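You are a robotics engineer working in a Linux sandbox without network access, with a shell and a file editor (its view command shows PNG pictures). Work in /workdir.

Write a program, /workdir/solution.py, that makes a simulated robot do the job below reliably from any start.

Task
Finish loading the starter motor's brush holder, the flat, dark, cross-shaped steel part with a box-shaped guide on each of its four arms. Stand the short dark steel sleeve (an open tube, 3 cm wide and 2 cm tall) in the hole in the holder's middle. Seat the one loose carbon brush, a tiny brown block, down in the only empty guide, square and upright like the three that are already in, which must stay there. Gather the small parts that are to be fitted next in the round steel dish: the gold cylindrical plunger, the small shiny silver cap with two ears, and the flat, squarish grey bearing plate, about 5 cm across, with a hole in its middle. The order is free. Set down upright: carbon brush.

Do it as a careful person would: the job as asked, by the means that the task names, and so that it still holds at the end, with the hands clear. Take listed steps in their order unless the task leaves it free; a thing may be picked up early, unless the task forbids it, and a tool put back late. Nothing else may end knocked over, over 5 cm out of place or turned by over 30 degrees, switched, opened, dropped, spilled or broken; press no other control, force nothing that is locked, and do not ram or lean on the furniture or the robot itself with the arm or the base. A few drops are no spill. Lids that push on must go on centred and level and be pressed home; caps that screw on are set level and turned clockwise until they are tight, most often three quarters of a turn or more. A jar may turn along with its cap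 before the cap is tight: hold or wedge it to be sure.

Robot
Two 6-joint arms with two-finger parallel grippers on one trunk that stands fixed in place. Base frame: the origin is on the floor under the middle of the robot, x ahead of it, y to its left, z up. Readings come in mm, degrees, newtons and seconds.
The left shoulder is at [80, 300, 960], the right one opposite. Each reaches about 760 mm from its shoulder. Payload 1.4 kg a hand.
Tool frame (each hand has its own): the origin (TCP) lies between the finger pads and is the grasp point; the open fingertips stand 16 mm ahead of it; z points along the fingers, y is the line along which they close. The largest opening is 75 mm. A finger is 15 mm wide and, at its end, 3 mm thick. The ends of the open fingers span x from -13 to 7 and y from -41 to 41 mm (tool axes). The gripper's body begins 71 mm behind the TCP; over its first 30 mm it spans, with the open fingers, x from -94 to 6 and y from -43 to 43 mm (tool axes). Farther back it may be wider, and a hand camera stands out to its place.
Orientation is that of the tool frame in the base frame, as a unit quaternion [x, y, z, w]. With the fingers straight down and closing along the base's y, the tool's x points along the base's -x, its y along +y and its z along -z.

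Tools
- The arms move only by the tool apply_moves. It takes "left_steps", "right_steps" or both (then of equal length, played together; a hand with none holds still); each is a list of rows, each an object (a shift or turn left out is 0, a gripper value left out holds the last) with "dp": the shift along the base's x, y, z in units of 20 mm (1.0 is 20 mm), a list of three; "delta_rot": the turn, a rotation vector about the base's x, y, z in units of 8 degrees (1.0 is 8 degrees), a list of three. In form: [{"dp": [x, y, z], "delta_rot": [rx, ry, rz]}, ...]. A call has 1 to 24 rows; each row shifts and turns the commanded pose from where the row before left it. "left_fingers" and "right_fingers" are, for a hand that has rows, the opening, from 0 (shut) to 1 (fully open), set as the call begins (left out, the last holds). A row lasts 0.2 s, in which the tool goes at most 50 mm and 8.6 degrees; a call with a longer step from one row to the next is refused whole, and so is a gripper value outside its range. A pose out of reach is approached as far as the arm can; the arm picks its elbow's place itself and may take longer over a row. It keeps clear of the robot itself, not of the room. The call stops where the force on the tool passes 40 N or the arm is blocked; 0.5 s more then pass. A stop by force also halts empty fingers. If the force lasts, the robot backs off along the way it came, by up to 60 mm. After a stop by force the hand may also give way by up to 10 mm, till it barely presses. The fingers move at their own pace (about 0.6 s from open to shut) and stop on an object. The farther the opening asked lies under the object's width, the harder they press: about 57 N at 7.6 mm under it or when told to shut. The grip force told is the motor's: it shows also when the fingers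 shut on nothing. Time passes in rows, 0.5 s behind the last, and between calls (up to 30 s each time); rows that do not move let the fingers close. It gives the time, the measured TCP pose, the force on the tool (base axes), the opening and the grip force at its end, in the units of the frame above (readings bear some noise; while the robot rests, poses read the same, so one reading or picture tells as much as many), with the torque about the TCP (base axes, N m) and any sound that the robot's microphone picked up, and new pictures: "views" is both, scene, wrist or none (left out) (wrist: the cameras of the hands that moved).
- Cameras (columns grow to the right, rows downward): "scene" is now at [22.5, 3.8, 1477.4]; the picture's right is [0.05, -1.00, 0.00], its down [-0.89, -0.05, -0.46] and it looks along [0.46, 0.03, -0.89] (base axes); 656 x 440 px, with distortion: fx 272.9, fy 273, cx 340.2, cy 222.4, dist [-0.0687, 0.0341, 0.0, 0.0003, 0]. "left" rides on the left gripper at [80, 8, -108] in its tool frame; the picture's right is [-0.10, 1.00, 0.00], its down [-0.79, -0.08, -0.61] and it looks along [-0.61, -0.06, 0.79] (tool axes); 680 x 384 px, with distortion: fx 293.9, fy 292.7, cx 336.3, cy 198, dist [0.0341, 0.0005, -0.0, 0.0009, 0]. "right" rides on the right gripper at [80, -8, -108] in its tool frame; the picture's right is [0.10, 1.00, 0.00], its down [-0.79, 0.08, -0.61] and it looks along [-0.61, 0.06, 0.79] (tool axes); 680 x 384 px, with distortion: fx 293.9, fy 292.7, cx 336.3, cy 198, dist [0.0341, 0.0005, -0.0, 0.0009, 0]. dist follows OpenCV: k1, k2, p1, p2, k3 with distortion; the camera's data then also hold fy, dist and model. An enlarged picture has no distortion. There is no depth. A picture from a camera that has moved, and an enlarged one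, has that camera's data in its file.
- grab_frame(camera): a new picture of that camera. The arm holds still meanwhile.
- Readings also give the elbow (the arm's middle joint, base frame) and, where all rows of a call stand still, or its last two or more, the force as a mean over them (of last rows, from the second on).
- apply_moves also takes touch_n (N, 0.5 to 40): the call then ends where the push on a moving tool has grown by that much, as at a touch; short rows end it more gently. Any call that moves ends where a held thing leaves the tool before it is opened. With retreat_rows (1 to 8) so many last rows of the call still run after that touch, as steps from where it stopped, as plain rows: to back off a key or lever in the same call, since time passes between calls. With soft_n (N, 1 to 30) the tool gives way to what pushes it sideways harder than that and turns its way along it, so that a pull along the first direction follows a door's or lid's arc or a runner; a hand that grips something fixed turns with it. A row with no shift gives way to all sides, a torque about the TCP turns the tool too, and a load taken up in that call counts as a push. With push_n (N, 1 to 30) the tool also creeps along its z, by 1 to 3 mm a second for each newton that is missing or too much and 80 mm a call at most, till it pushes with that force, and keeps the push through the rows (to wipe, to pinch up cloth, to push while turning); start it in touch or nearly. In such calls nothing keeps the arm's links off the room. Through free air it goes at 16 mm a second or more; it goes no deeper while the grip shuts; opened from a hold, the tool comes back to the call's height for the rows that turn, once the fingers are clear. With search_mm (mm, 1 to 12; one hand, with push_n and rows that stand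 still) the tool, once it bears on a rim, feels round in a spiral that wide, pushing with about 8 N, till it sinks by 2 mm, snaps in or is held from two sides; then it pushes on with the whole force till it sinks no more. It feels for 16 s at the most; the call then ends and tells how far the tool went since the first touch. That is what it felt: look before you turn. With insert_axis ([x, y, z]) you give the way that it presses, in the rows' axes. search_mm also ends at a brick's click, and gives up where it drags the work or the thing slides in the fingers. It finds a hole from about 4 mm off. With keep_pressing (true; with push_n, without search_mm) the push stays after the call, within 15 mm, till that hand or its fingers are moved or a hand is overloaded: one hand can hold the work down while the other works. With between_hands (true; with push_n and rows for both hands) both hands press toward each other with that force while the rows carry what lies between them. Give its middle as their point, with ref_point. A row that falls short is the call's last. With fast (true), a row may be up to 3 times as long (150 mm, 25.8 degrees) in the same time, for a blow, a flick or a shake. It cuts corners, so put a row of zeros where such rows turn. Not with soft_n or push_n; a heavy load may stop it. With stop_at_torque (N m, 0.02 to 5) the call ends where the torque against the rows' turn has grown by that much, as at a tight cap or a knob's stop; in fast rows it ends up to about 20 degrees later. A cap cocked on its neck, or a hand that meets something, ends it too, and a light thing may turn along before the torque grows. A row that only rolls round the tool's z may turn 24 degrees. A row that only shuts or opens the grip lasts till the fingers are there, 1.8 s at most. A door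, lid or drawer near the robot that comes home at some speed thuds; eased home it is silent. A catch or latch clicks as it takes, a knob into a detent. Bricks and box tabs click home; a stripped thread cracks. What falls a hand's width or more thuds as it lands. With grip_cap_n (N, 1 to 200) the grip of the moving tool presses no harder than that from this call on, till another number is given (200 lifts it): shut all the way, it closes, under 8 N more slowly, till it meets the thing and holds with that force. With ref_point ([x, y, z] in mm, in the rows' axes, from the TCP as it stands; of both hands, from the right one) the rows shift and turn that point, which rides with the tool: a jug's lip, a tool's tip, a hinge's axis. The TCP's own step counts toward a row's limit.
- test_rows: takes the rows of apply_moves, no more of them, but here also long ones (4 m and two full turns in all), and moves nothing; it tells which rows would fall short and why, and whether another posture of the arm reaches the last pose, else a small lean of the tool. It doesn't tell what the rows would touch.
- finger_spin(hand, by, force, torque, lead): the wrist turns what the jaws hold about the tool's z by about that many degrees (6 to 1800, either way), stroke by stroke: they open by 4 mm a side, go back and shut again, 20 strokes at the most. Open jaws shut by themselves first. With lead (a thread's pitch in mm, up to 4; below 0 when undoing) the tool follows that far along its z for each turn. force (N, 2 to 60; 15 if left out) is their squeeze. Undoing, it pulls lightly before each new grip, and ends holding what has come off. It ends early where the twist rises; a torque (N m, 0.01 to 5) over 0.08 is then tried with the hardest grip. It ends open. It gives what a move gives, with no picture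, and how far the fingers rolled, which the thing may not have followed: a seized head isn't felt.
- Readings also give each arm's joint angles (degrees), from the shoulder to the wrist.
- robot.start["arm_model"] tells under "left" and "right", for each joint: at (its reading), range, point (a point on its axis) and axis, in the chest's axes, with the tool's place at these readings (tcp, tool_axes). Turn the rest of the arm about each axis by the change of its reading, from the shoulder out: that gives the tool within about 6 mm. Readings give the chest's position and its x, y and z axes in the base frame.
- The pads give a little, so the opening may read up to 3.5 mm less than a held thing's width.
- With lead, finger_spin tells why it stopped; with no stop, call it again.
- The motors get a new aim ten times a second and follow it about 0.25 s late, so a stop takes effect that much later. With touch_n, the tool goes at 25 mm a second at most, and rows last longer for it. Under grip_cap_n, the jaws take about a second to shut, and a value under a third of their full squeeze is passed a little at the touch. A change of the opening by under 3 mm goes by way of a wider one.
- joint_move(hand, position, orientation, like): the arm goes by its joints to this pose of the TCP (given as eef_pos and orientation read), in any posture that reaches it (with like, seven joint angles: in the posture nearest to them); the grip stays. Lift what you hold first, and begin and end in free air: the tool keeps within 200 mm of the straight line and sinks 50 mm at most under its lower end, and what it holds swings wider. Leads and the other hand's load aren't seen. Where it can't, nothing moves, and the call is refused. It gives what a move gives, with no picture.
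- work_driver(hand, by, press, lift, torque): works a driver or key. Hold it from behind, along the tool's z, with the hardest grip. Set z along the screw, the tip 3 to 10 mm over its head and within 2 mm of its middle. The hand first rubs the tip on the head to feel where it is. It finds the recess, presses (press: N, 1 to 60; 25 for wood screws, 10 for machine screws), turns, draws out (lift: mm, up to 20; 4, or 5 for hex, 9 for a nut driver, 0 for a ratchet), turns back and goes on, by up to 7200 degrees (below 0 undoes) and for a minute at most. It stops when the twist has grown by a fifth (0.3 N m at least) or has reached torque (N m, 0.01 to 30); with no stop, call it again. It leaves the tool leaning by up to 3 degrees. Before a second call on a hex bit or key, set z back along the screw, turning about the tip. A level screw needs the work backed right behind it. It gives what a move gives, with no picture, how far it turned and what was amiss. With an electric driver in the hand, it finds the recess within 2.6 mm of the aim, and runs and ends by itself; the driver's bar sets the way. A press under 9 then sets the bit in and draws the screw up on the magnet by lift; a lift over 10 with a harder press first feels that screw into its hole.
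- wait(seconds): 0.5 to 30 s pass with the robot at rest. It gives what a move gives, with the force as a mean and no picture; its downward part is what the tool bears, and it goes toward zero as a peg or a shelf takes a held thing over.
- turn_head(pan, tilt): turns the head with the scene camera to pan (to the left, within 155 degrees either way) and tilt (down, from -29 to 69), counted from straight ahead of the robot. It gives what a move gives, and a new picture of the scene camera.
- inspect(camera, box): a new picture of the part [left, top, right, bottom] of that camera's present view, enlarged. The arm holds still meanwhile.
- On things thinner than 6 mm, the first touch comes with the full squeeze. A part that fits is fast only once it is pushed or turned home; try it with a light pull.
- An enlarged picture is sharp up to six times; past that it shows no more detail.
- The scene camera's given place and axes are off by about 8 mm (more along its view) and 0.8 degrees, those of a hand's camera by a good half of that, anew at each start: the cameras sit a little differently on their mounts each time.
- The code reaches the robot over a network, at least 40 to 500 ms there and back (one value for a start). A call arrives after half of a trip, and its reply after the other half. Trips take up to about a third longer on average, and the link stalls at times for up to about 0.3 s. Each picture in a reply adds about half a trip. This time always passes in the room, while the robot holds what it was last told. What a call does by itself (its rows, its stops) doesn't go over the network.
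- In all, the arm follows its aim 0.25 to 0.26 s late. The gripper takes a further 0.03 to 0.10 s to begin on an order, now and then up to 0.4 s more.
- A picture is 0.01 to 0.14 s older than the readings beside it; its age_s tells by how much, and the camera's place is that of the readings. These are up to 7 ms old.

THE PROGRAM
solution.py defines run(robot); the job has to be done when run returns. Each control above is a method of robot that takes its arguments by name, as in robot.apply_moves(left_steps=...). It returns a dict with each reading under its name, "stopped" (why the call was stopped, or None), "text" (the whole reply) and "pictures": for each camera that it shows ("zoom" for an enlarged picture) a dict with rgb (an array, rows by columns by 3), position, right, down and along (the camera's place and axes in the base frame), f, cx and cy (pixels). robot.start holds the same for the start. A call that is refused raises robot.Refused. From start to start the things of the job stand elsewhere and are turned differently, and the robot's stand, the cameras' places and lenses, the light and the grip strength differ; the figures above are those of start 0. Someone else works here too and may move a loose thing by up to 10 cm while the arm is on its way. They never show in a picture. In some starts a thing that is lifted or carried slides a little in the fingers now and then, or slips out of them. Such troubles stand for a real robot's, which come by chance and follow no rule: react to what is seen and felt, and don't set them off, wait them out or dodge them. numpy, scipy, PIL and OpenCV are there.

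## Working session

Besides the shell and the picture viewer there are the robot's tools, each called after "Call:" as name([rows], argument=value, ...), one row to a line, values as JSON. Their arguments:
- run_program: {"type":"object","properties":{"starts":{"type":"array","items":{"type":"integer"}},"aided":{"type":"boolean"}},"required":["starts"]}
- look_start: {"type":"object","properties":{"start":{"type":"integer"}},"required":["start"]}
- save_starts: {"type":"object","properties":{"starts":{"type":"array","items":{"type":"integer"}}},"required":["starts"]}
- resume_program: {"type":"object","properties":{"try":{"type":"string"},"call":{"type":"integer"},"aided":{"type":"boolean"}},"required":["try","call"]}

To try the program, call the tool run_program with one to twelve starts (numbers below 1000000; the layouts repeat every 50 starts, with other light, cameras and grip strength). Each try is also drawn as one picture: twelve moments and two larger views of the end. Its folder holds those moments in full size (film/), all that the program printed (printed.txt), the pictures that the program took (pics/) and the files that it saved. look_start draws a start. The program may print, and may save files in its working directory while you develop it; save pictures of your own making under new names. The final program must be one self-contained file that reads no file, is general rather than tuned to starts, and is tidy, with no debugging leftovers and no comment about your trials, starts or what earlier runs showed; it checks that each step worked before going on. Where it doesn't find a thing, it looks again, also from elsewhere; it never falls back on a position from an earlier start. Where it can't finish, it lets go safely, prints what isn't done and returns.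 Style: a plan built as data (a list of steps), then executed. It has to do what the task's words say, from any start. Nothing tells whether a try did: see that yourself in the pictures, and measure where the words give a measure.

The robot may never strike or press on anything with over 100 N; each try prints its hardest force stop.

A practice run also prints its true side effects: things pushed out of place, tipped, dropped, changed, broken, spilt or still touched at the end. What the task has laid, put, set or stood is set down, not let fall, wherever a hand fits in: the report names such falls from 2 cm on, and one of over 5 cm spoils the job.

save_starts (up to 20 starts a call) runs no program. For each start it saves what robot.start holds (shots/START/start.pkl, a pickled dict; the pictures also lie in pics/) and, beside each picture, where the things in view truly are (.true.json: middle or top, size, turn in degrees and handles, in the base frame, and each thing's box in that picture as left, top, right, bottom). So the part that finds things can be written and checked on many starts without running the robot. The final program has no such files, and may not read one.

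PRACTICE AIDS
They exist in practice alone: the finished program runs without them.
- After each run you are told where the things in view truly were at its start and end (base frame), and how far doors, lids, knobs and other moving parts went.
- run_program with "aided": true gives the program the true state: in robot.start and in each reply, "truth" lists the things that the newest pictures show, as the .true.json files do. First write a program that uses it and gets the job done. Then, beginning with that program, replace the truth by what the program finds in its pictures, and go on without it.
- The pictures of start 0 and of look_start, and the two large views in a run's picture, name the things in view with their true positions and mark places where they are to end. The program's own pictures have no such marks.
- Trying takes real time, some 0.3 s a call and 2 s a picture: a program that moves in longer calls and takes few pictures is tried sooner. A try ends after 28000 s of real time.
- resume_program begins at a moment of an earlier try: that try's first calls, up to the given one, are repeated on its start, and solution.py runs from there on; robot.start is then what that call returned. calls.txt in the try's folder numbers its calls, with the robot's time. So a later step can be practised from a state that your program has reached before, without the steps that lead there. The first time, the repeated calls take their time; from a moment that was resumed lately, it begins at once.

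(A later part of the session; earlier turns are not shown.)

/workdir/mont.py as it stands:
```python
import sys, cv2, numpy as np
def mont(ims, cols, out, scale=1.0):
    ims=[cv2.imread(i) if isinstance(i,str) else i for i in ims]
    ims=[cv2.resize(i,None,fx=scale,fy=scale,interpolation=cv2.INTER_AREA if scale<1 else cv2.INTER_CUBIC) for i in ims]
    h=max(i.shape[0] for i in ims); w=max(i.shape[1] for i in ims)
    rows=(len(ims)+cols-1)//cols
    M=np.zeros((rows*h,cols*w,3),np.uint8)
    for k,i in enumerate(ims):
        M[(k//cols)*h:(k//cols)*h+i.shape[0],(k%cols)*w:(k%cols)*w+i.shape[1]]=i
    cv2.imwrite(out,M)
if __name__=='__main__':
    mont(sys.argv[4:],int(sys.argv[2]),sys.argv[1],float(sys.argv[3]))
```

```bash
cd /workdir; cat src/80_skill.py src/85_plan.py src/90_dbg.py; cat nt.py ed.py build.py
```

```text
# ---------------------------------------------------------------- picking up and setting down

GRIP_N, SQUEEZE = 20, 7.0       # the grip's force, and by how many mm the fingers are told to shut beyond the thing


class Carry:
    """One hand taking one thing from where it is to a seat."""

    def __init__(self, shop, kind):
        self.shop, self.kind = shop, kind
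        self.grasp = self.arm = self.seat = None
        self.hold = None        # the thing's pose in the tool frame, while it is held

    def reach_for(self, seats, tried):
        """Brings a hand above the thing, and settles grasp and seat by what its camera sees there."""
        shop, kind = self.shop, self.kind
        for _ in range(4):
            self.grasp, self.seat = Router(shop, kind).route(seats(shop, kind), tried)
            self.arm = arm = self.grasp.arm
            shop.ready(arm)
            arm.set_fingers(self.grasp.width + PICK_SPARE)
            planned = shop.places[kind]
            shop.move_empty(arm, shifted(planned @ self.grasp.tool, 50 * UP))
            shop.take_bearings(arm)
            shop.sight(arm, kind, 14)
            router = Router(shop, kind)
            cost = router.picking(self.grasp, router.T) + router.placing(self.grasp, self.seat)
            if cost < np.inf and np.linalg.norm(gap(router.T, planned)[3:]) < 15:
                return
        raise Setback(f"the {kind.name} looks different each time")

    def take(self):
        """Comes down round the thing, grips it and lifts it."""
        shop, kind, arm, grasp = self.shop, self.kind, self.arm, self.grasp
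        hover = kind.height + 6
        arm.land(shifted(shop.places[kind] @ grasp.tool, (hover + 4) * UP))
        shop.take_bearings(arm)
        before = shop.places[kind]
        shop.sight(arm, kind, 6)
        if np.linalg.norm(gap(shop.places[kind], before)[3:]) > 15:
            shop.places[kind] = shifted(before, kind.middle(shop.places[kind]) - kind.middle(before))
        goal = shop.places[kind] @ grasp.tool
        on_floor = apply(goal, TIP_CORNERS)[:, 2].min() < kind.footing(shop.places[kind])[2, 3] + 1
        if not arm.settle_on(goal, hover, 3.5 * on_floor, (2.5, 0.9 if self.seat.base is HOLDER else 1.6), 10):
            raise Setback(f"the fingers don't get down round the {kind.name}")
        arm.set_fingers(grasp.width + 1.5, GRIP_N)
        arm.set_fingers(grasp.width - SQUEEZE, GRIP_N)
        note("  width", arm.width, grasp.width)  #dbg
        if not -3 < arm.width - grasp.width < 2:
            raise Setback(f"the {kind.name} is not properly between the fingers")
        # The pads have centred the thing and turned it flat against them.
        planned = inv(grasp.tool)
        self.hold = nudged(planned, gap(inv(arm.pose) @ shop.places[kind], planned) * (1, 0, 1, 0, 1, 0))
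        shop.inside[kind] = None
        arm.rise(20)
        self.look_at_load()

    def gripping(self):
        return self.hold is not None and self.arm.width > self.grasp.width - SQUEEZE + 3

    def look_at_load(self):
        """Finds how the thing now sits in the fingers."""
        kind, arm = self.kind, self.arm
        if not self.gripping():
            raise Setback(f"the {kind.name} has slipped out")
        T, others = arm.pose @ self.hold, [arm.fingers()]
        view = arm.close_up(kind.middle(T), 2 * kind.radius + 14)
        closing, along = arm.pose[:3, 1], unit(np.cross(arm.pose[:3, 1], UP))
        axes = np.array([along, np.cross(UP, along), UP]).T

        def best_of(shifts, drops, swings, slack):
            starts = [nudged(T, np.r_[shift * along - drop * UP, swing * closing]) for shift, drop, swing in product(shifts, drops, swings)]
            return max((fit_shape(view, kind.shape, start, slack, kind.grain * np.array([2, 1.4, 1, 0.7, 0.5]), others, T, axes)
                        for start in starts), key=lambda fit: fit.score)

        fit = best_of((0, -1.5, 1.5, -3, 3), (0,), (0,), (3, 1, 0.7, 0.4, 1.5, 0.4))
        if fit.score < 0.5:
            slid = best_of((0, -3, 3, -6, 6), (0, 3), (0, -12, 12, -25, 25), (6, 1, 3, 0.5, 20, 0.5))
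            note("  slid?", round(fit.score, 2), round(slid.score, 2), gap(inv(arm.pose) @ slid.T, self.hold))  #dbg
            fit = slid if slid.score > fit.score + 0.1 else fit
        note("  load", kind.name, round(fit.score, 2), round(fit.shown), gap(inv(arm.pose) @ fit.T, self.hold), arm.width, versus(self.shop, kind, fit.T))  #dbg
        show(view, "held " + kind.name, (kind.shape, fit.T, others))  #dbg
        if fit.score > self.shop.SEEN:
            self.hold = inv(arm.pose) @ fit.T
        self.shop.places[kind] = arm.pose @ self.hold
        swing = np.linalg.norm(gap(self.hold, inv(self.grasp.tool))[3:])
        if self.seat.base is HOLDER and (fit.score < self.shop.SEEN or swing > 10):
            raise Setback(f"the {kind.name} sits askew in the fingers")

    def goal(self, lift=None):
        """The tool's pose with the thing on its seat, or lift mm above the top of its base."""
        T, base = self.seat.place(self.shop.places), self.seat.base
        if lift is not None:
            top = BENCH_Z if base is None else self.shop.places[base][2, 3] + base.height
            T = shifted(T, (top + lift - self.kind.footing(T)[2, 3]) * UP)
        return T @ inv(self.hold)

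    def bring(self):
        """Carries the thing above its seat, high enough to pass the seat's base even if that has been moved."""
        shop, kind, arm, base = self.shop, self.kind, self.arm, self.seat.base
        terrain = shop.terrain(14, without=kind)
        for roaming in set(BASES) & {base, *shop.missing}:
            terrain.allow_for(roaming, shop.places[roaming], 110)
        arm.travel(self.goal(14), terrain, np.vstack([hand_points(arm.width), apply(self.hold, kind.bulk)]), 12)
        if base is not None:
            self.look_at_seat(14)

    def look_at_seat(self, reach):
        self.look_at_load()
        self.shop.take_bearings(self.arm)
        self.shop.places[self.kind] = self.arm.pose @ self.hold
        self.shop.sight(self.arm, self.seat.base, reach)

    def set_down(self):
        if self.seat.base is HOLDER:
            return self.insert()
        goal = self.goal()
        if not self.arm.settle_on(goal, 18, 2.5, (5, 3.5), 3) and gap(self.arm.pose, goal)[2] > 14:
            raise Setback(f"the {self.kind.name} doesn't get down to its place")

    def insert(self):
        """Lines the thing up over the holder and lowers it in; where it catches, lifts it and lines it up anew."""
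        shop, kind, arm = self.shop, self.kind, self.arm
        for _ in range(8):
            arm.land(self.goal(6))
            self.look_at_seat(4)
            for attempt in range(2, 7):
                arm.land(self.goal(6), 1 / attempt)
                note("  hover miss", gap(arm.pose, self.goal(6)))  #dbg
                if apart(arm.pose[:3, 3], self.goal()[:3, 3]) < 0.8:
                    break
            arm.land(self.goal(-6), 0)
            note("  entry miss", gap(arm.pose, self.goal(-6)))  #dbg
            if gap(arm.pose, self.goal(0))[2] > -1.8 or apart(arm.pose[:3, 3], self.goal()[:3, 3]) > 1.5:
                continue
            arm.press_down(shifted(over_rim(self.goal(), shop.places[HOLDER]), -2 * UP))
            note("  insert miss", gap(arm.pose, self.goal()))  #dbg
            self.look_at_seat(4)
            miss = gap(arm.pose @ self.hold, self.seat.place(shop.places))
            across, rise = np.hypot(*miss[:2]), miss[2]
            note("  seen miss", miss)  #dbg
            if (across < 1.8 and rise < 7.5) if kind is BRUSH else (across < 1.8 and rise < 1.8) or (across < 1.1 and rise < 5):
                return
        raise Setback(f"the {kind.name} doesn't go in")

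    def let_go(self):
        """Opens the fingers and draws the hand up."""
        shop, kind, arm = self.shop, self.kind, self.arm
        arm.set_fingers(self.grasp.width + RELEASE_SPARE, GRIP_N)
        T, self.hold = arm.pose @ self.hold, None
        shop.put(kind, kind.settled(T, shop.floor_at(kind, kind.middle(T))[2]))
        arm.rise(50)

    def look_at_result(self):
        self.shop.take_bearings(self.arm)
        if self.seat.base is HOLDER:
            self.shop.sight(self.arm, HOLDER, 4)
            self.shop.sight(self.arm, self.kind, 5, (1.5, 4 if self.kind is SLEEVE else 1))
        else:
            self.shop.sight(self.arm, self.kind, 14, (2.5, 1))

    def give_up(self):
        """Leaves the hand empty and raised; what it still holds is set down on the bench."""
        for _ in range(3 if self.arm else 0):
            with suppress(Setback):
                self.arm.rest()
                if self.gripping():
                    self.put_aside()
                else:
                    self.withdraw()
                return
        if self.gripping():
            with suppress(Setback):
                self.arm.press_down(shifted(self.arm.pose, (BENCH_Z - (self.arm.pose @ self.hold)[2, 3]) * UP))
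            with suppress(Setback):
                self.withdraw()

    def put_aside(self):
        shop, kind, arm = self.shop, self.kind, self.arm
        arm.rise(max(BENCH_Z + 27 - (arm.pose @ self.hold)[2, 3], 0))
        shop.places[kind] = arm.pose @ self.hold
        router, grasp = Router(shop, kind), replace(self.grasp, tool=inv(self.hold))
        _, _, self.seat = router.best_pair([(0, grasp)], router.bench_seats(kind.resting(router.lie)))
        if self.seat is None:
            raise DeadEnd(f"there is no room for the {kind.name} on the bench")
        self.bring()
        self.set_down()
        self.let_go()

    def withdraw(self):
        if self.hold is not None:
            self.shop.places[self.kind], self.hold = self.arm.pose @ self.hold, None
            self.shop.lose(self.kind)
        self.arm.set_fingers(self.grasp.width + PICK_SPARE, GRIP_N)
        self.arm.rise(max(BENCH_Z + 70 - self.arm.pose[2, 3], 0))

# ---------------------------------------------------------------- the job

def guide_seats(shop, kind):
    return [Seat(HOLDER, GUIDE @ spin(a)) for a in (0, 180)]


def bore_seats(shop, kind):
    return [Seat(HOLDER, spin(a)) for a in ALL_ROUND]


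def dish_seats(slot):
    """Free places on the dish's floor, as near to the slot as may be."""
    def seats(shop, kind):
        terrain, rest, found = shop.terrain(3, without=kind), kind.resting(kind.lie(shop.places[kind])), []
        spots = sorted((p for p in product(range(-32, 33, 4), repeat=2) if np.hypot(*p) < 34), key=lambda p: apart(p, slot))
        body = np.vstack([apply(rest, kind.bulk * (share, share, 1)) for share in (0.3, 0.6, 1.0)]) * (1, 1, 0)
        for yaw in range(0, 360, 20):
            for spot in spots:
                footing = pose((*spot, DISH_FLOOR_Z)) @ spin(yaw)
                if terrain.clearance(apply(shop.places[DISH] @ footing, body)) > -3:
                    found.append(Seat(DISH, footing @ rest, apart(spot, slot) / 20))
                    break
        return found
    return seats


def in_dish(T):
    return np.hypot(*T[:2, 3]) < 50


def in_guide(T):
    along, across, rise = np.abs(gap(T, GUIDE)[:3])
    return along < 4 and across < 2.5 and rise < 3 and angle_between(T[:3, 2], UP) < 8 and abs(wrap(heading(T[:3, 0]), 90)) < 12


def in_bore(T):
    return np.hypot(*T[:2, 3]) < 2.1 and T[2, 3] < 2.2 and angle_between(T[:3, 2], UP) < 3.5


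@dataclass(eq=False)
class Step:
    words: str
    kind: Kind
    base: Kind
    seats: callable         # gives the poses in the base that the thing may be set down in
    test: callable          # tells from its pose in the base's frame whether it is in its place

    def done(self, shop):
        if shop.inside.get(self.kind) is not self.base or self.base in shop.missing:
            return False
        note("  test", self.kind.name, gap(inv(shop.places[self.base]) @ shop.places[self.kind], np.eye(4)))  #dbg
        return self.test(inv(shop.places[self.base]) @ shop.places[self.kind])


PLAN = (
    Step("lay the bearing plate in the dish", PLATE, DISH, dish_seats((-22, -17)), in_dish),
    Step("lay the cap in the dish", CAP, DISH, dish_seats((30, -14)), in_dish),
    Step("lay the plunger in the dish", PLUNGER, DISH, dish_seats((0, 31)), in_dish),
    Step("seat the carbon brush in the empty guide", BRUSH, HOLDER, guide_seats, in_guide),
    Step("stand the sleeve in the holder's middle", SLEEVE, HOLDER, bore_seats, in_bore),
)
ROUNDS, ATTEMPTS = 3, 7


def carry_out(shop, step):
    """Works at the step till it is seen to be done, or no way is left."""
    tried = []
    for _ in range(ATTEMPTS):
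        carry = Carry(shop, step.kind)
        try:
            shop.make_sure_of(step.base, step.kind)
            if step.done(shop):
                return
            checkpoint(shop)  #dbg
            carry.reach_for(step.seats, tried)
            carry.take()
            carry.bring()
            carry.set_down()
            carry.let_go()
            carry.look_at_result()
        except Setback as trouble:
            print(f"{step.words}: {trouble}")
            note("SETBACK", step.words, trouble)  #dbg
            tried += [carry.grasp] if carry.grasp else []
            carry.give_up()
            shop.stale = True
            if isinstance(trouble, DeadEnd):
                return


def run(robot):
    robot = Recorder(robot)  #dbg
    shop = Workshop(robot)
    for _ in range(ROUNDS):
        for step in PLAN:
            carry_out(shop, step)
        with suppress(Setback):
            shop.survey()
            shop.make_sure_of(*KINDS)
        undone = [step.words for step in PLAN if not step.done(shop)]
        if not undone:
            break
    with suppress(Setback):
        shop.park()
    print("Not done: " + "; ".join(undone) if undone else "All steps are done.")

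import pickle, os, traceback
np.set_printoptions(precision=2,suppress=True,linewidth=250,floatmode='fixed',sign=' ')
DBG=dict(n=0,truth={},log=[],lines=[],t0=time.time(),pics=0,on=False)
TRUE_NAME=dict(zip(KINDS,['brush holder','steel parts dish','solenoid plunger','bearing plate','shaft cap','keeper sleeve','worn carbon brush']))
def note(*a,quiet=False,loud=False):
    s=f"{DBG['n']:3d} "+' '.join(str(x) for x in a if x is not None and not (isinstance(x,str) and not x))
    DBG['lines'].append(s)
    if loud or (not DBG['on'] and not quiet): print(s)
def show(view,tag,*items):
    if not DBG['on']: return
    DBG['views'].append((DBG['n'],tag,view.T,items[0][1],[o[1] for o in items[0][2]] if len(items[0])>2 else []))
    im=cv2.resize(cv2.convertScaleAbs(view.rgb[...,::-1],alpha=1.3),None,fx=1.5,fy=1.5,interpolation=cv2.INTER_CUBIC)
    for it,col in zip(items,[(0,255,0),(0,255,255),(255,255,0),(255,0,255)]*3):
        P=it[0].seen(it[1],view.eye,it[2] if len(it)>2 else ())[0]
        for u,v in (view.project(P)+.5)*1.5-.5 if len(P) else ():
            if abs(u)<1e4 and abs(v)<1e4: cv2.circle(im,(int(u*16),int(v*16)),14,col,-1,cv2.LINE_AA,4)
    cv2.putText(im,f"{DBG['n']} {tag}",(5,25),0,.9,(255,255,0),2)
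    cv2.imwrite(f"o{DBG['n']:03d}_{tag.replace(' ','_')}.jpg",im)
def lie_no(kind,T):
    k=kind.lies.index(kind.lie(T));return f"LIE{k}" if k else ""
def versus(shop,kind,T):
    t=DBG['truth'].get(TRUE_NAME[kind])
    if not t or 'centre' not in t: return ''
    return f"| true-est {np.r_[np.array(t['centre'][:2])-T[:2,3],t['foot_top_z'][0]-T[2,3],wrap(t.get('yaw',0)-heading(T[:3,0]))]}"
class Recorder:
    def __init__(self,robot):
        self.r=robot;self.start=robot.start;self.Refused=robot.Refused;self.keep('start',{},robot.start)
    def keep(self,name,kw,r):
        for t in r.get('truth') or []: DBG['truth'][t['name']]=t
        r=dict(r)
        if r.get('pictures'):
            DBG['pics']+=1
            r['pictures']={k:dict(p,rgb=cv2.imencode('.png',np.ascontiguousarray(p['rgb']))[1]) for k,p in r['pictures'].items()}
        DBG['log'].append((name,kw,r))
    def __getattr__(self,name):
        def call(**kw):
            r=getattr(self.r,name)(**kw);DBG['n']+=1;self.keep(name,kw,r);return r
        return call
_run=run
def run(robot):
    DBG.update(on=True,views=[],n=0,log=[],lines=[],truth={},t0=time.time(),pics=0)
    try: _run(robot)
    except Exception: note('CRASH',traceback.format_exc()[-900:],loud=True)
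    finally:
        note('calls',DBG['n'],'pics',DBG['pics'],'wall',round(time.time()-DBG['t0']),'cpu',round(time.process_time()),loud=True)
        open('notes.txt','w').write('\n'.join(DBG['lines'])+'\n');pickle.dump(DBG['log'],open('log.pkl','wb'));pickle.dump(DBG['views'],open('views.pkl','wb'))
def checkpoint(shop):
    if not DBG['on']: return
    arms=[dict(error=a.chain.error,doubt=a.chain.doubt,last=a.chain.last_fixed,q=a.q,aim=a.aim,mount=a.mount,width=a.width,calibrated=a.calibrated) for a in shop.arms]
    pickle.dump(dict(arms=arms,places={k.name:T for k,T in shop.places.items()},map=(shop.map.image,shop.map.cover),head=(shop.head_pose,shop.head_error,shop.clear_to),ground=shop.ground,inside={k.name:b and b.name for k,b in shop.inside.items()}),open(f"cp{DBG['n']}.pkl",'wb'))
def restore(robot,run,n):
    d=f'/workdir/runs/{run}';c=pickle.load(open(f'{d}/cp{n}.pkl','rb'));S=pickle.load(open(d+'/log.pkl','rb'))[0][2]
    for p in S['pictures'].values():p['rgb']=cv2.imdecode(p['rgb'],1)
    robot=Recorder(robot);robot.start=S;robot.keep('start',{},S);DBG['log']=DBG['log'][-1:];shop=Workshop(robot);DBG['n']=n
    for a,s in zip(shop.arms,c['arms']):
        a.chain.error,a.chain.doubt,a.chain.last_fixed,a.q,a.aim,a.mount,a.width,a.calibrated=s.values()
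    shop.places={k:c['places'][k.name] for k in KINDS if k.name in c['places']}
    shop.map=BenchMap([]);shop.map.image,shop.map.cover=c['map'];shop.head_pose,shop.head_error,shop.clear_to=c['head']
    N={k.name:k for k in KINDS};shop.inside={N[k]:N.get(b) for k,b in c.get('inside',{}).items()};shop.stale=False;shop.ground=c['ground']
    return shop
# nt.py RUN FROM TO [regex] : compact notes
import sys,re
run,a,b=sys.argv[1],int(sys.argv[2]),int(sys.argv[3]);pat=sys.argv[4] if len(sys.argv)>4 else '.'
for l in open(f'/workdir/runs/{run}/notes.txt'):
    m=re.match(r' *(\d+) ',l)
    if m and a<=int(m[1])<=b and 'follow' not in l and re.search(pat,l):
        l=re.sub(r'-?\d+\.\d+(?=[ \]])(?![^\[]*\[)' ,lambda m:m[0],l)
        l=re.sub(r'\[([^\]]*)\]',lambda m:'['+' '.join(f'{float(x):.1f}'.replace('-0.0','0').replace('.0','') for x in m[1].split())+']' if re.fullmatch(r'[-\d. ]+',m[1]) else m[0],l)
        print(re.sub(' +',' ',l).strip().replace('carbon ','').replace('bearing p','p').replace('brush holder','holder').replace('true-est','t')[:150])
def sub(f,*pairs):
    f='/workdir/src/'+f;s=open(f).read()
    for a,b in pairs:
        assert s.count(a)==1,(f,s.count(a),a);s=s.replace(a,b)
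    open(f,'w').write(s)
def between(f,a,b,new):
    f='/workdir/src/'+f;s=open(f).read();i=s.index(a);j=s.index(b,i+1) if b else len(s)
    open(f,'w').write(s[:i]+new+s[j:])
import glob,sys
final='final' in sys.argv
out=''
for f in sorted(glob.glob('/workdir/src/*.py')):
    if final and 'dbg' in f: continue
    out+=''.join(l for l in open(f) if not (final and '#dbg' in l)).rstrip('\n')+'\n\n'
out=out.rstrip('\n')+'\n'
if final: out=out.replace('import time\n','')
for a in sys.argv[1:]:
    if a.endswith('.py'): out+='\n'+open(a).read()
compile(out,'solution.py','exec');open('/workdir/solution.py','w').write(out);print(out.count('\n'),'lines')
```

```bash
cd /workdir; grep -n "route carbon" runs/017_start13/notes.txt | head -5; python nt.py 017_start13 0 9999 | awk '/route brush/{f=1} f{print; n++} n>70{exit}'; ls runs/017_start13 | wc -l
```

```text
96: 99 route carbon brush 0.96 right lean -35 closing -14 brush holder [ 26.00   0.00   3.00] 180
99 route brush 0.96 right lean -35 closing -14 holder [26 0 3] 180
106 fingertips right [-1.6 -1.6 -5.3] [0.6 0.7]
107 bearings r [4.5 -6.5 2.4 -0.1 1.6 0.4] [68 132 2]
109 bearings r [0.5 -3.6 -1.8 -1.1 0.3 0.1] [152 216 8]
112 bearings r [-2.1 0.3 0.6 0.1 -0.6 0.4] [115 283 12]
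113 sight brush 0.81 65 [1.3 0 -0.1 0 0 2.6] | t [-6.6 8.2 0.1 0.8]
115 bearings r [0.2 -1.2 -0.4 0.1 -0.1 -0.1] [130 275 4]
116 sight brush 0.86 54 [-0.2 0 -0.1 0 0.1 1] | t [-6.4 8.3 0.1 -0.2]
118 settle miss [0.3 0.4 3.1 -0.1 -0.5 0]
119 settle miss [-2.9 0.4 -0.1 0.1 0.3 0]
120 settle miss [0.2 -1.3 -2.5 0 0.3 -0.1]
121 settle miss [1 -0.2 0.3 -0.2 -0.2 0.1]
123 width 10.9 11.5
125 load brush 0.95 19 [1.6 -0.1 1 -0.1 0 0.1] 10.5 | t [-6.3 7.9 -0.5 0.8]
127 load brush 0.87 29 [-0.1 -0.6 -0.1 -0.1 0.5 0] 10.5 | t [-5.1 5.4 -1.2 0.5]
128 bearings r [0.8 -1.7 -1.6 0.1 0.1 -0.1] [199 285 9]
129 sight holder 0.7 679 [0.7 -0.1 -0.2 0.1 0.1 -0.1] | t [-6.9 7.3 0.2 0.6]
131 load brush 0.66 39 [0.2 -0.7 -0.3 -0.2 0.2 0.1] 10.5 | t [-6 7.1 0.7 0.6]
132 bearings r [-0.3 -0.1 0.5 0 0 0] [203 287 3]
133 sight holder 0.71 575 [0.1 0 -0.9 -0.1 0 0.1] | t [-7.1 7.3 1 0.4]
134 hover miss [1.5 0.3 1.7 0 -0.2 0.2]
135 hover miss [-1 0.1 -0.1 -0.3 0.3 0]
136 hover miss [0.7 0.9 -0.2 -0.2 -0.1 0.3]
137 hover miss [1.4 2 -0.2 -0.1 0.1 -0.1]
138 hover miss [1.6 2.4 0.7 -0.3 0.2 0.1]
139 entry miss [1.8 1.7 8.7 0.2 -0.4 -0.1]
141 load brush 0.66 37 [0.2 -0.3 -0.1 -0.1 -0.3 0.1] 10.5 | t [-4.9 8.2 -3.1 0.6]
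142 bearings r [-0.2 0.7 -0.5 0 0 0.1] [214 288 3]
143 sight holder 0.71 571 [0 0.1 -0.2 0 0 0] | t [-7.1 7.2 1.3 0.5]
144 hover miss [-0.5 0.8 3.1 -0.1 0 0.1]
145 hover miss [1.6 0.2 2.7 0 -0.1 0.1]
146 hover miss [0.5 1.4 -0.6 -0.1 0.3 0.1]
147 hover miss [0.3 -0.2 -0.9 -0.1 0.1 0.2]
148 entry miss [3.2 1.7 7.9 0.7 -0.7 -0.1]
150 load brush 0.67 36 [0 0 0 -0.1 -0.2 0] 10.5 | t [-5 8 -1.9 1.3]
151 bearings r [0 0.2 0.2 0 0 0] [205 289 0]
152 sight holder 0.72 570 [0 0 -0.2 0 0 0] | t [-7 7.2 1.5 0.5]
153 hover miss [-1.2 -0.8 0.7 -0.2 0.4 -0.1]
154 hover miss [0.8 -0.4 -0.9 0.2 -0.1 -0.3]
155 hover miss [0.8 -0.9 -0.2 -0.1 0.2 0.1]
156 hover miss [-1.1 1.1 -0.8 -0.2 0.1 0.2]
157 hover miss [0.9 0.6 -0.5 0 0.2 -0.1]
158 entry miss [2.1 1.6 8.8 0.6 -0.5 0.2]
160 load brush 0.55 28 [0.1 -0.5 0 -0.1 0.1 0] 10.5 | t [-3.9 6.4 -2 0.5]
161 bearings r [0.1 -0.7 -0.7 0 0.1 -0.1] [212 289 3]
162 sight holder 0.71 589 [-0.2 0.3 -0.2 0 0 0] | t [-6.8 6.9 1.7 0.4]
163 hover miss [1.5 -0.1 4.2 0.1 -0.5 0.2]
164 hover miss [0.1 -1 -1.5 -0.1 0 0.1]
165 hover miss [0.2 0.8 1.5 0 -0.1 0.1]
166 hover miss [1.4 1.3 -1.9 -0.1 0 -0.2]
167 hover miss [0.1 0.1 0.1 0 0.1 0.1]
168 entry miss [5.1 1.5 8.3 0.6 -1 0.1]
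170 load brush 0.61 34 [0.1 -0.4 -0.2 -0.2 -0.2 0.1] 10.5 | t [-3.7 8.3 -1.3 0.8]
171 bearings r [0.3 0.4 0.7 0.1 -0.1 0] [212 289 2]
172 sight holder 0.7 613 [0.2 -0.2 0.1 0 0 0] | t [-7 7.2 1.6 0.4]
173 hover miss [-0.8 1.3 0.5 -0.1 -0.1 0.2]
174 hover miss [0.5 0.9 1.1 -0.1 0.1 0.1]
175 hover miss [0.8 0.9 0.3 -0.1 0.4 0.1]
176 hover miss [-0.2 0.9 -1.4 -0.1 0.4 -0.1]
177 hover miss [1.5 1.5 -1.7 0.2 -0.1 0]
178 SETBACK seat the brush in the empty guide stopped in row 4 (right hand): the held thing left the tool; the commanded pose is now the measured one
191 spot holder 0.75 [526.2 -57.2 800] -91 | t [-6.2 7.2 0 0.5]
191 spot dish 0.6 [577.6 143.3 800] -17 | t [-7.7 6.7 0 -73.2]
191 spot plunger 0.12 [320 217.8 800] 88 | t [260 -34.9 14 -104.4]
191 spot plate 0.25 [268.8 -338 806.6] -141 LIE1 | t [278.2 479 7.4 -35.9]
191 spot cap 0.12 [692.6 -261.5 800] 112 | t [-101.6 392.5 14 4.3]
191 spot sleeve 0.75 [414.1 133.4 800] 0 | t [-8.1 5.6 0 169]
191 spot brush 0.17 [333.4 -448.6 800] -53 | t [216.6 373.6 -6 157.4]
195 bearings r [0.1 -0.5 0.9 0 -0.1 -0.1] [136 242 2]
196 search brush [531.8 -81.8 803] 0.12 [526.8 -86.3 803]
202 bearings l [2 1.6 -1 0.5 -1.1 0.6] [18 65 12]
67
```

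```bash
cd /workdir; ls runs/017_start13 | tr '\n' ' '; cd runs/017_start13; python ../../mont.py /workdir/v/a.jpg 3 0.55 o125* o127* o131* o141* o150* o160* o170* o133* o143*
```

```text
calls.txt cp12.pkl cp204.pkl cp213.pkl cp262.pkl cp278.pkl cp51.pkl cp74.pkl cp99.pkl film.png notes.txt o015_fingers.jpg o017_fingers.jpg o021_fingers.jpg o023_fingers.jpg o028_bearing_plate.jpg o031_bearing_plate.jpg o037_held_bearing_plate.jpg o039_held_bearing_plate.jpg o041_dish.jpg o051_bearing_plate.jpg o055_cap.jpg o058_cap.jpg o064_held_cap.jpg o066_held_cap.jpg o068_dish.jpg o074_cap.jpg o079_plunger.jpg o082_plunger.jpg o088_held_plunger.jpg o091_held_plunger.jpg o093_dish.jpg o099_plunger.jpg o104_fingers.jpg o106_fingers.jpg o113_carbon_brush.jpg o116_carbon_brush.jpg o125_held_carbon_brush.jpg o127_held_carbon_brush.jpg o129_brush_holder.jpg o131_held_carbon_brush.jpg o133_brush_holder.jpg o141_held_carbon_brush.jpg o143_brush_holder.jpg o150_held_carbon_brush.jpg o152_brush_holder.jpg o160_held_carbon_brush.jpg o162_brush_holder.jpg o170_held_carbon_brush.jpg o172_brush_holder.jpg o196_search_carbon_brush.jpg o203_search_carbon_brush.jpg o204_carbon_brush.jpg o218_sleeve.jpg o221_sleeve.jpg o229_held_sleeve.jpg o231_held_sleeve.jpg o233_brush_holder.jpg o235_held_sleeve.jpg o237_brush_holder.jpg o245_held_sleeve.jpg o247_brush_holder.jpg o251_brush_holder.jpg o252_sleeve.jpg printed.txt solution.py views.pkl 
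```

View /workdir/v/a.jpg

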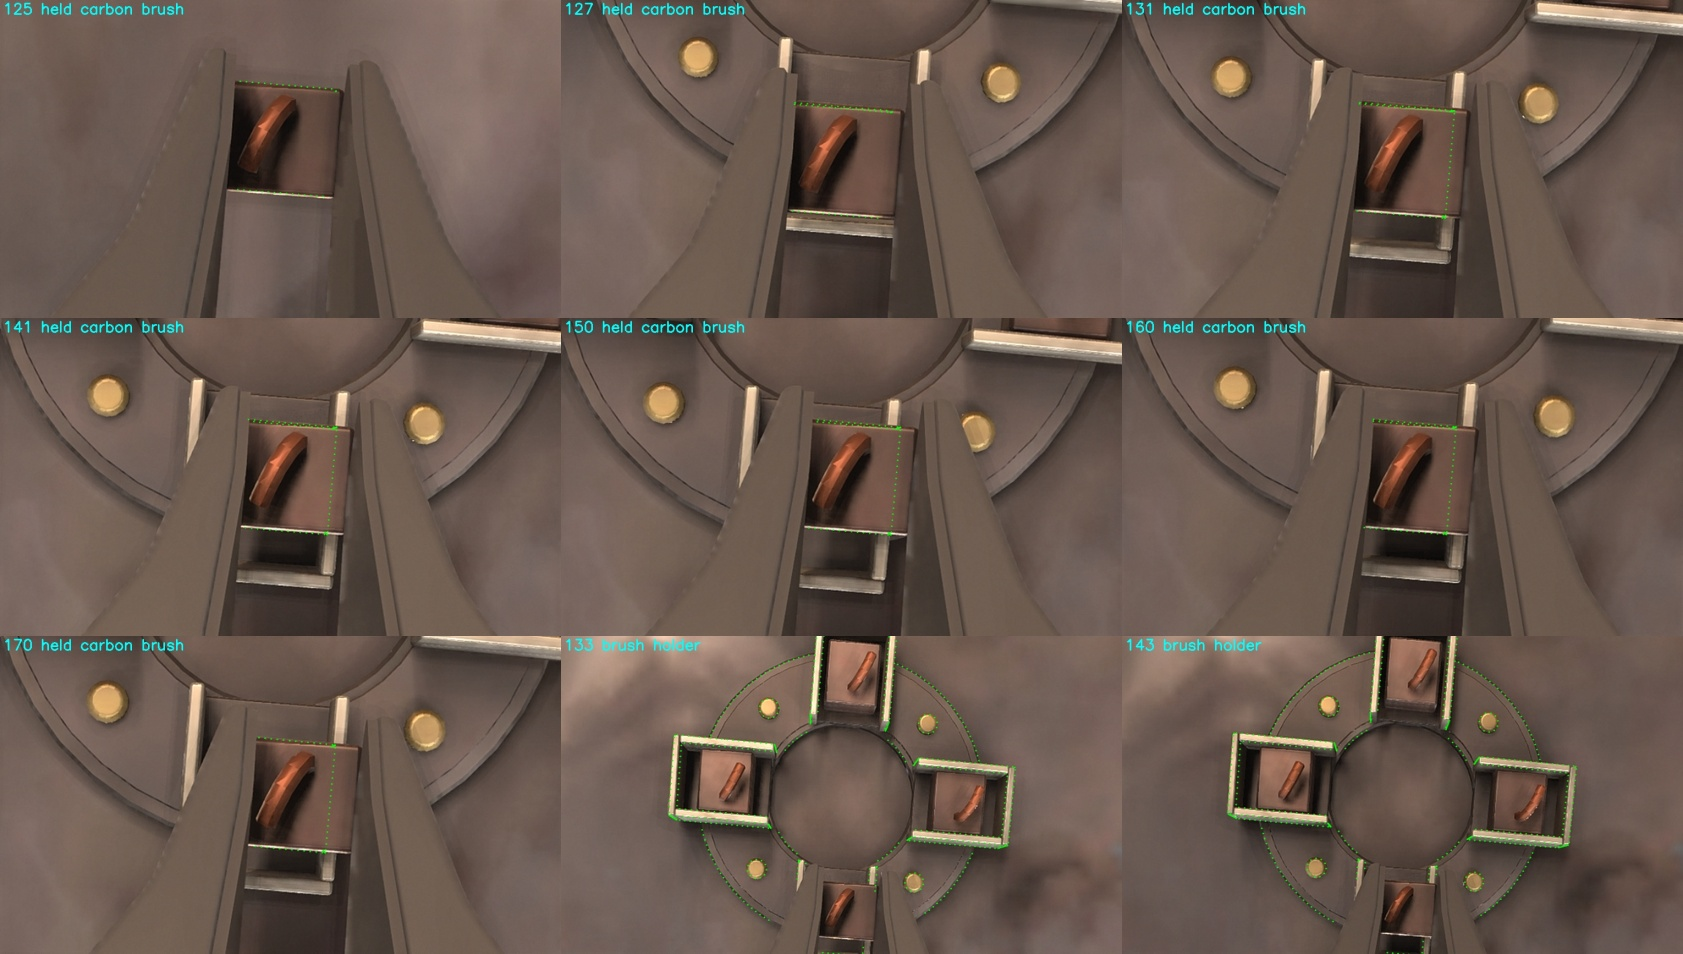

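```bash
cd /workdir; python nt.py 017_start14 0 9999 | awk '/route brush/{f=1} f{print; n++} n>75{exit}' | grep -v "spot \(holder\|dish\|plunger\|cap\|sleeve\)" | grep -v bearings
```

```text
135 route brush 0.87 right lean 0 closing 140 holder [26 0 3] 180
141 sight brush 0.64 93 [1.1 -2.3 0 0 0 -0.3] | t [12.5 3 0 1.3]
144 sight brush 0.66 92 [0 0.1 0.3 0 0 0.1] | t [12.6 2.8 -0.3 1.1]
146 settle miss [2.2 0.2 0.3 0 -0.3 0]
148 width 10.6 11.5
149 SETBACK seat the brush in the empty guide stopped in row 8 (right hand): the held thing left the tool; the commanded pose is now the measured one
161 spot plate 0.4 [642.5 2.2 806.6] 91 LIE1 | t [-150.6 44.8 7.4 -99.9]
161 spot brush 0.55 [487 -284.8 800] 53 | t [14 0.8 0 1]
166 search brush [487 -284.8 800] 0.63 [488.4 -286.4 800.3]
167 sight brush 0.73 65 [0.1 -0.3 -0.1 0 0.1 -0.7] | t [12.5 2.6 -0.2 0.6]
167 route brush 0.99 right lean -35 closing -37 holder [26 0 3] 180
171 sight brush 0.84 65 [-0.4 0.5 -0.1 0 0.1 1.1] | t [12.9 2.2 -0.1 -0.5]
174 sight brush 0.85 65 [-0.4 0.4 -0.2 0 0 0.1] | t [13.3 1.7 0.1 -0.6]
176 settle miss [0.9 -0.6 1.3 -0.1 -0.2 -0.1]
177 settle miss [-0.6 -0.6 -0.3 -0.1 0.1 0.1]
179 width 10.5 11.5
181 load brush 0.94 29 [-0.7 -0.7 0.2 -0.1 0 0.1] 10.6 | t [13.3 1.6 0.6 -0.5]
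183 load brush 0.77 34 [-0.4 -0.4 0 -0.1 -0.2 0.1] 10.6 | t [14.1 1.3 1.1 -0.3]
185 sight holder 0.68 656 [0.4 -0.3 -0.4 0 0 -0.1] | t [11.9 0.6 0.4 0.6]
187 load brush 0.66 39 [-0.3 -0.7 0.4 0 -0.1 0.1] 10.6 | t [13.9 1.4 0.6 0.3]
189 sight holder 0.71 582 [0.1 0.1 -0.7 -0.1 0 0] | t [11.9 0.4 1.1 0.6]
190 hover miss [0.5 0.6 0.6 -0.1 -0.3 -0.3]
191 entry miss [0 -0.1 4.4 0.4 -0.2 -0.1]
193 load brush 0.63 36 [0.2 -0.6 0.3 -0.1 0.1 0.1] 10.6 | t [14.4 0.6 1.6 0.7]
195 sight holder 0.69 592 [0 0 -0.2 0 0 0] | t [11.9 0.5 1.3 0.5]
196 hover miss [-0.8 0.1 -2.8 -0.3 0.5 0]
197 hover miss [-0.4 -0.2 0 -0.2 0 0.3]
198 entry miss [1.4 -0.1 4.5 0.2 -0.2 0.1]
200 load brush 0.62 34 [-0.1 -0.8 0.1 -0.1 0.1 -0.1] 10.6 | t [15.8 0.1 1.8 0.3]
202 sight holder 0.69 605 [0 0.1 -0.1 0 0 0] | t [11.9 0.3 1.4 0.5]
203 hover miss [0 0.4 -0.8 -0.1 0 -0.2]
204 entry miss [0.9 1 4.7 0.2 -0.3 0]
206 load brush 0.55 41 [-0.2 -1.1 0.3 -0.1 0 0.1] 10.6 | t [15.8 0.8 1.8 0.6]
208 sight holder 0.68 610 [0.1 0.1 0 0 0 0] | t [11.8 0.3 1.4 0.5]
209 hover miss [-0.2 0.1 0.9 -0.2 0 0]
210 entry miss [1.7 0.3 4.2 0.3 -0.1 -0.1]
212 load brush 0.54 40 [-0.3 0 0.5 0 -0.1 0] 10.6 | t [16.4 0.3 2.7 0.5]
214 sight holder 0.69 607 [-0.1 0 0 0 0 0] | t [11.9 0.3 1.4 0.5]
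215 hover miss [-0.2 -0.6 0.8 0 -0.3 -0.1]
216 entry miss [0.5 -0.3 3.5 0.1 -0.5 -0.1]
217 insert miss [1.7 0.5 7.2 0.5 -0.6 -0.2]
218 load brush 0.52 41 [-0.4 0 0 -0.1 -0.2 0] 10.6 | t [15.7 0.8 4 0.7]
220 sight holder 0.68 608 [0.1 0.1 0 0 0 0] | t [11.8 0.1 1.4 0.5]
220 seen miss [2.1 0.5 7.7 0.4 -0.6 -0.2]
222 load brush 0.54 41 [0.1 0 0.4 0 0.1 0] 10.6 | t [16.2 0.6 3.1 0.5]
224 sight holder 0.69 605 [-0.1 -0.1 0.1 0 0 0] | t [11.9 0.2 1.3 0.5]
225 hover miss [0 -0.2 -2.2 -0.3 0.1 0]
226 entry miss [1.8 -0.3 3.5 0.2 -0.4 -0.1]
228 slid? 0.45 0.54 [-0.1 0 0.1 -0.1 0.2 0.1]
228 load brush 0.45 40 [-0.1 -0.6 0.1 -0.1 0.1 0.1] 10.6 | t [16.3 0.6 3.2 0.8]
230 sight holder 0.68 618 [0 0.1 -0.1 0 0 0] | t [11.8 0.1 1.4 0.5]
231 hover miss [0.4 0.1 0.7 -0.1 0.1 0.2]
232 entry miss [1.7 0.7 3.7 0 -0.5 0]
234 load brush 0.51 37 [-0.2 -0.8 0.3 0 0 0.1] 10.6 | t [17.8 1.3 4 1.4]
236 sight holder 0.69 600 [0 0 0 0 0 0] | t [11.8 0.1 1.4 0.5]
237 hover miss [-0.3 -0.7 -1.2 -0.2 -0.1 0]Traceback (most recent call last):
  File "/workdir/nt.py", line 9, in <module>
    print(re.sub(' +',' ',l).strip().replace('carbon ','').replace('bearing p','p').replace('brush holder','holder').replace('true-est','t')[:150])
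    ~~~~~^^^^^^^^^^^^^^^^^^^^^^^^^^^^^^^^^^^^^^^^^^^^^^^^^^^^^^^^^^^^^^^^^^^^^^^^^^^^^^^^^^^^^^^^^^^^^^^^^^^^^^^^^^^^^^^^^^^^^^^^^^^^^^^^^^^^^^^^^^
BrokenPipeError: [Errno 32] Broken pipe
```

```bash
cd /workdir; python nt.py 017_start16 0 9999 | awk '/route brush/{f=1} f{print; n++} n>12{exit}'; grep -n follow runs/017_start16/notes.txt | tail -3 | cut -c1-200; tail -5 runs/017_start16/calls.txt | cut -c1-200
```

```text
124 route brush 2.66 left lean 49 closing 128 [342.9 74.8 800] -60
127 bearings l FAILED
128 sight brush 0.39 91 [9.7 8 0 0 -0.1 179] | t [-168.5 -718.3 0 112]
128 route brush 2.81 left lean 49 closing 127 [342.9 74.8 800] 120
131 bearings l FAILED
132 sight brush 0.41 91 [0 -1.6 0.1 0 0 -2.2] | t [-168.5 -716.7 0 114.3]
134 bearings l FAILED
135 sight brush 0.25 90 [5.3 -3.5 0 -0.1 0 -91.9] | t [-173.7 -713.1 0 -153.9]
137 settle miss [13.2 5.4 35.7 1.3 -4 0.2]
138 settle miss [16.6 5.3 34 1.3 -4.8 0.4]
139 settle miss [17.1 6.3 32.4 1.4 -5 0.4]
140 settle miss [17.5 5.8 31.4 1.1 -4.9 0.3]
141 settle miss [18.2 5.8 30.8 1.4 -4.7 0.5]
137:141   follow l 20 miss [ 0.03  0.22 -4.52 -0.49  0.47  0.35] [ 1  1  1 -1  1  1] [ 16.55   5.43  32.36]
139:142   follow l 20 miss [-0.09  0.05 -3.90 -0.97  0.09  0.02] [ 1  1  1 -1  1  1] [ 15.95   5.93  31.06]
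142:146   follow l 6 miss [  nan  0.96 -1.12  0.98   nan   nan] [ 0 -1 -1  1  0  0] [-0.07 -0.68 -6.03]
142 395.9 s apply_moves
143 400.4 s apply_moves
144 402.4 s apply_moves
145 404.4 s apply_moves
146 406.4 s apply_movesException ignored on flushing sys.stdout:
BrokenPipeError: [Errno 32] Broken pipe
```

```bash
cd /workdir; python nt.py 017_start16 0 130 "spot brush|SETBACK|search" ; cd runs/017_start16; python ../../mont.py /workdir/v/a.jpg 3 0.5 o128* o132* o135* ; cat ../../shots/16/*scene*.true.json 2>/dev/null | head -c 100; ls ../../shots/16 ../../shots/16/pics
```

```text
14 spot holder 0.7 [467.3 -149.1 800] -1 | t [2.7 -0.9 0 -89.4]
29 SETBACK lay the plate in the dish the plate is not where it should be
41 spot holder 0.73 [467.1 -149.1 800] -91 | t [2.9 -0.9 0 0.6]
../../shots/16:
pics
start.pkl

../../shots/16/pics:
000_left.json
000_left.png
000_left.true.json
000_right.json
000_right.png
000_right.true.json
000_scene.json
000_scene.png
000_scene.true.json
```

View /workdir/v/a.jpg

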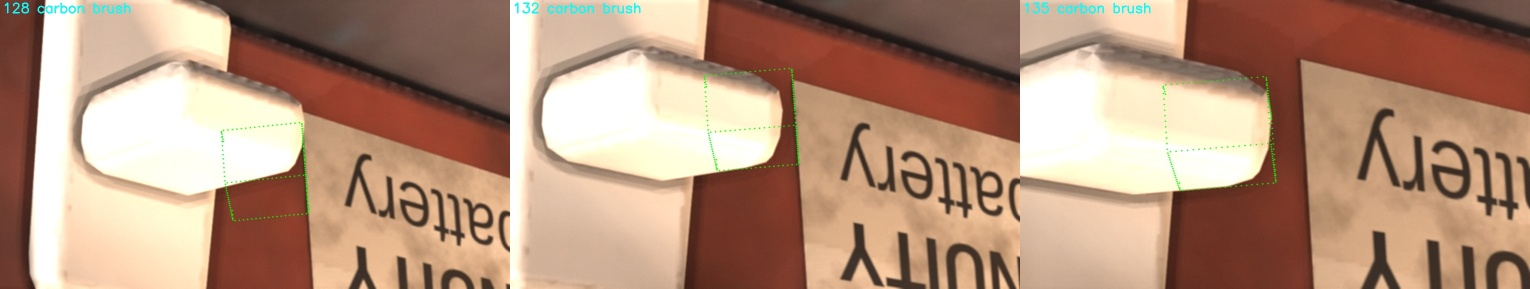

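```bash
cd /workdir; python nt.py 017_start16 0 130 "spot|SETBACK|search" 2>&1 | cut -c1-110| grep -i "brush\|SETB\|search" | grep -v holder; grep "spot carbon" runs/017_start*/notes.txt | cut -c1-150 | head -30
```

```text
14 spot brush 0.47 [700.3 514.7 800] -141 | t [-158.3 -709.7 0 20.2]
29 SETBACK lay the plate in the dish the plate is not where it should be
41 spot brush 0.48 [700.8 515.3 800] -52 | t [-158.8 -710.3 0 -69]
runs/017_start11/notes.txt: 11 spot carbon brush 0.46 [ 698.40  509.98  800.00] 129 | true-est [-218.40 -740.98    0.00  131.50]
runs/017_start11/notes.txt:104 spot carbon brush 0.48 [ 482.24 -235.40  800.00] -97 | true-est [-2.24  4.40  0.00 -3.00]
runs/017_start11/notes.txt:155 spot carbon brush 0.49 [ 482.24 -235.39  800.00] -99 | true-est [-2.24  4.39  0.00 -0.99]
runs/017_start11/notes.txt:183 spot carbon brush 0.49 [ 482.24 -235.45  800.00] -101 | true-est [-2.24  4.45  0.00  1.42]
runs/017_start11/notes.txt:205 spot carbon brush 0.47 [ 482.27 -235.51  800.00] -103 | true-est [-2.27  4.51  0.00  3.09]
runs/017_start11/notes.txt:233 spot carbon brush 0.48 [ 482.26 -235.52  800.00] -104 | true-est [-2.26  4.52 -0.00  3.51]
runs/017_start11/notes.txt:261 spot carbon brush 0.48 [ 482.27 -235.53  800.00] -104 | true-est [-2.27  4.53 -0.00  3.68]
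runs/017_start11/notes.txt:283 spot carbon brush 0.48 [ 482.28 -235.52  800.00] -104 | true-est [-2.28  4.52 -0.00  3.73]
runs/017_start11/notes.txt:311 spot carbon brush 0.48 [ 482.28 -235.52  800.00] -104 | true-est [-2.28  4.52 -0.00  3.65]
runs/017_start11/notes.txt:333 spot carbon brush 0.48 [ 482.27 -235.52  800.00] -104 | true-est [-2.27  4.52 -0.00  3.61]
runs/017_start11/notes.txt:375 spot carbon brush 0.45 [ 698.07  509.61  800.00] 128 | true-est [-226.07 -684.61    3.00  141.52]
runs/017_start11/notes.txt:409 spot carbon brush 0.46 [ 698.06  509.60  800.00] -51 | true-est [-226.06 -684.60    3.00  -38.54]
runs/017_start11/notes.txt:437 spot carbon brush 0.46 [ 698.18  509.69  800.00] -51 | true-est [-226.18 -684.69    3.00  -38.52]
runs/017_start11/notes.txt:465 spot carbon brush 0.47 [ 698.53  509.97  800.00] 128 | true-est [-226.53 -684.97    3.00  142.11]
runs/017_start11/notes.txt:493 spot carbon brush 0.47 [ 699.13  510.43  800.00] -52 | true-est [-227.13 -685.43    3.00  -37.75]
runs/017_start11/notes.txt:515 spot carbon brush 0.47 [ 699.12  510.43  800.00] -52 | true-est [-227.12 -685.43    3.00  -37.76]
runs/017_start11/notes.txt:543 spot carbon brush 0.47 [ 699.30  510.57  800.00] 128 | true-est [-227.30 -685.57    3.00  142.27]
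runs/017_start11/notes.txt:571 spot carbon brush 0.47 [ 699.24  510.52  800.00] -52 | true-est [-227.24 -685.52    3.00  -37.72]
runs/017_start11/notes.txt:591 spot carbon brush 0.47 [ 699.17  510.47  800.00] 128 | true-est [-227.17 -685.47    3.00  142.42]
runs/017_start11/notes.txt:599 spot carbon brush 0.47 [ 698.81  510.20  800.00] 128 | true-est [-226.81 -685.20    3.00  142.21]
runs/017_start13/notes.txt: 12 spot carbon brush 0.54 [ 588.35 -158.27  800.00] 76 | true-est [-5.35  8.27  0.00  3.47]
runs/017_start13/notes.txt:191 spot carbon brush 0.17 [ 333.41 -448.56  800.00] -53 | true-est [216.59 373.56  -6.00 157.42]
runs/017_start13/notes.txt:213 spot carbon brush 0.26 [ 683.27   80.29  800.00] 96 | true-est [-133.27 -155.29   -6.00    8.27]
runs/017_start13/notes.txt:262 spot carbon brush 0.17 [ 699.39  144.53  799.99] -90 | true-est [-149.39 -219.53   -5.99 -166.41]
runs/017_start13/notes.txt:270 spot carbon brush 0.16 [557.53 -86.02 800.00] 0 | true-est [ -7.53  11.02  -6.00 103.77]
runs/017_start13/notes.txt:278 spot carbon brush 0.16 [557.37 -85.86 800.00] 90 | true-est [-7.37 10.86 -6.00 13.64]
runs/017_start13/notes.txt:286 spot carbon brush 0.16 [557.37 -85.87 800.00] 90 | true-est [-7.37 10.87 -6.00 13.70]
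runs/017_start13/notes.txt:294 spot carbon brush 0.16 [557.38 -85.86 800.00] 90 | true-est [-7.38 10.86 -6.00 13.57]
runs/017_start14/notes.txt: 12 spot carbon brush 0.56 [ 478.18 -278.67  800.00] 49 | true-est [13.82  0.67 -0.00  2.11]
runs/017_start14/notes.txt: 45 spot carbon brush 0.56 [ 478.32 -278.61  800.00] 50 | true-est [13.68  0.61 -0.00  0.98]
```

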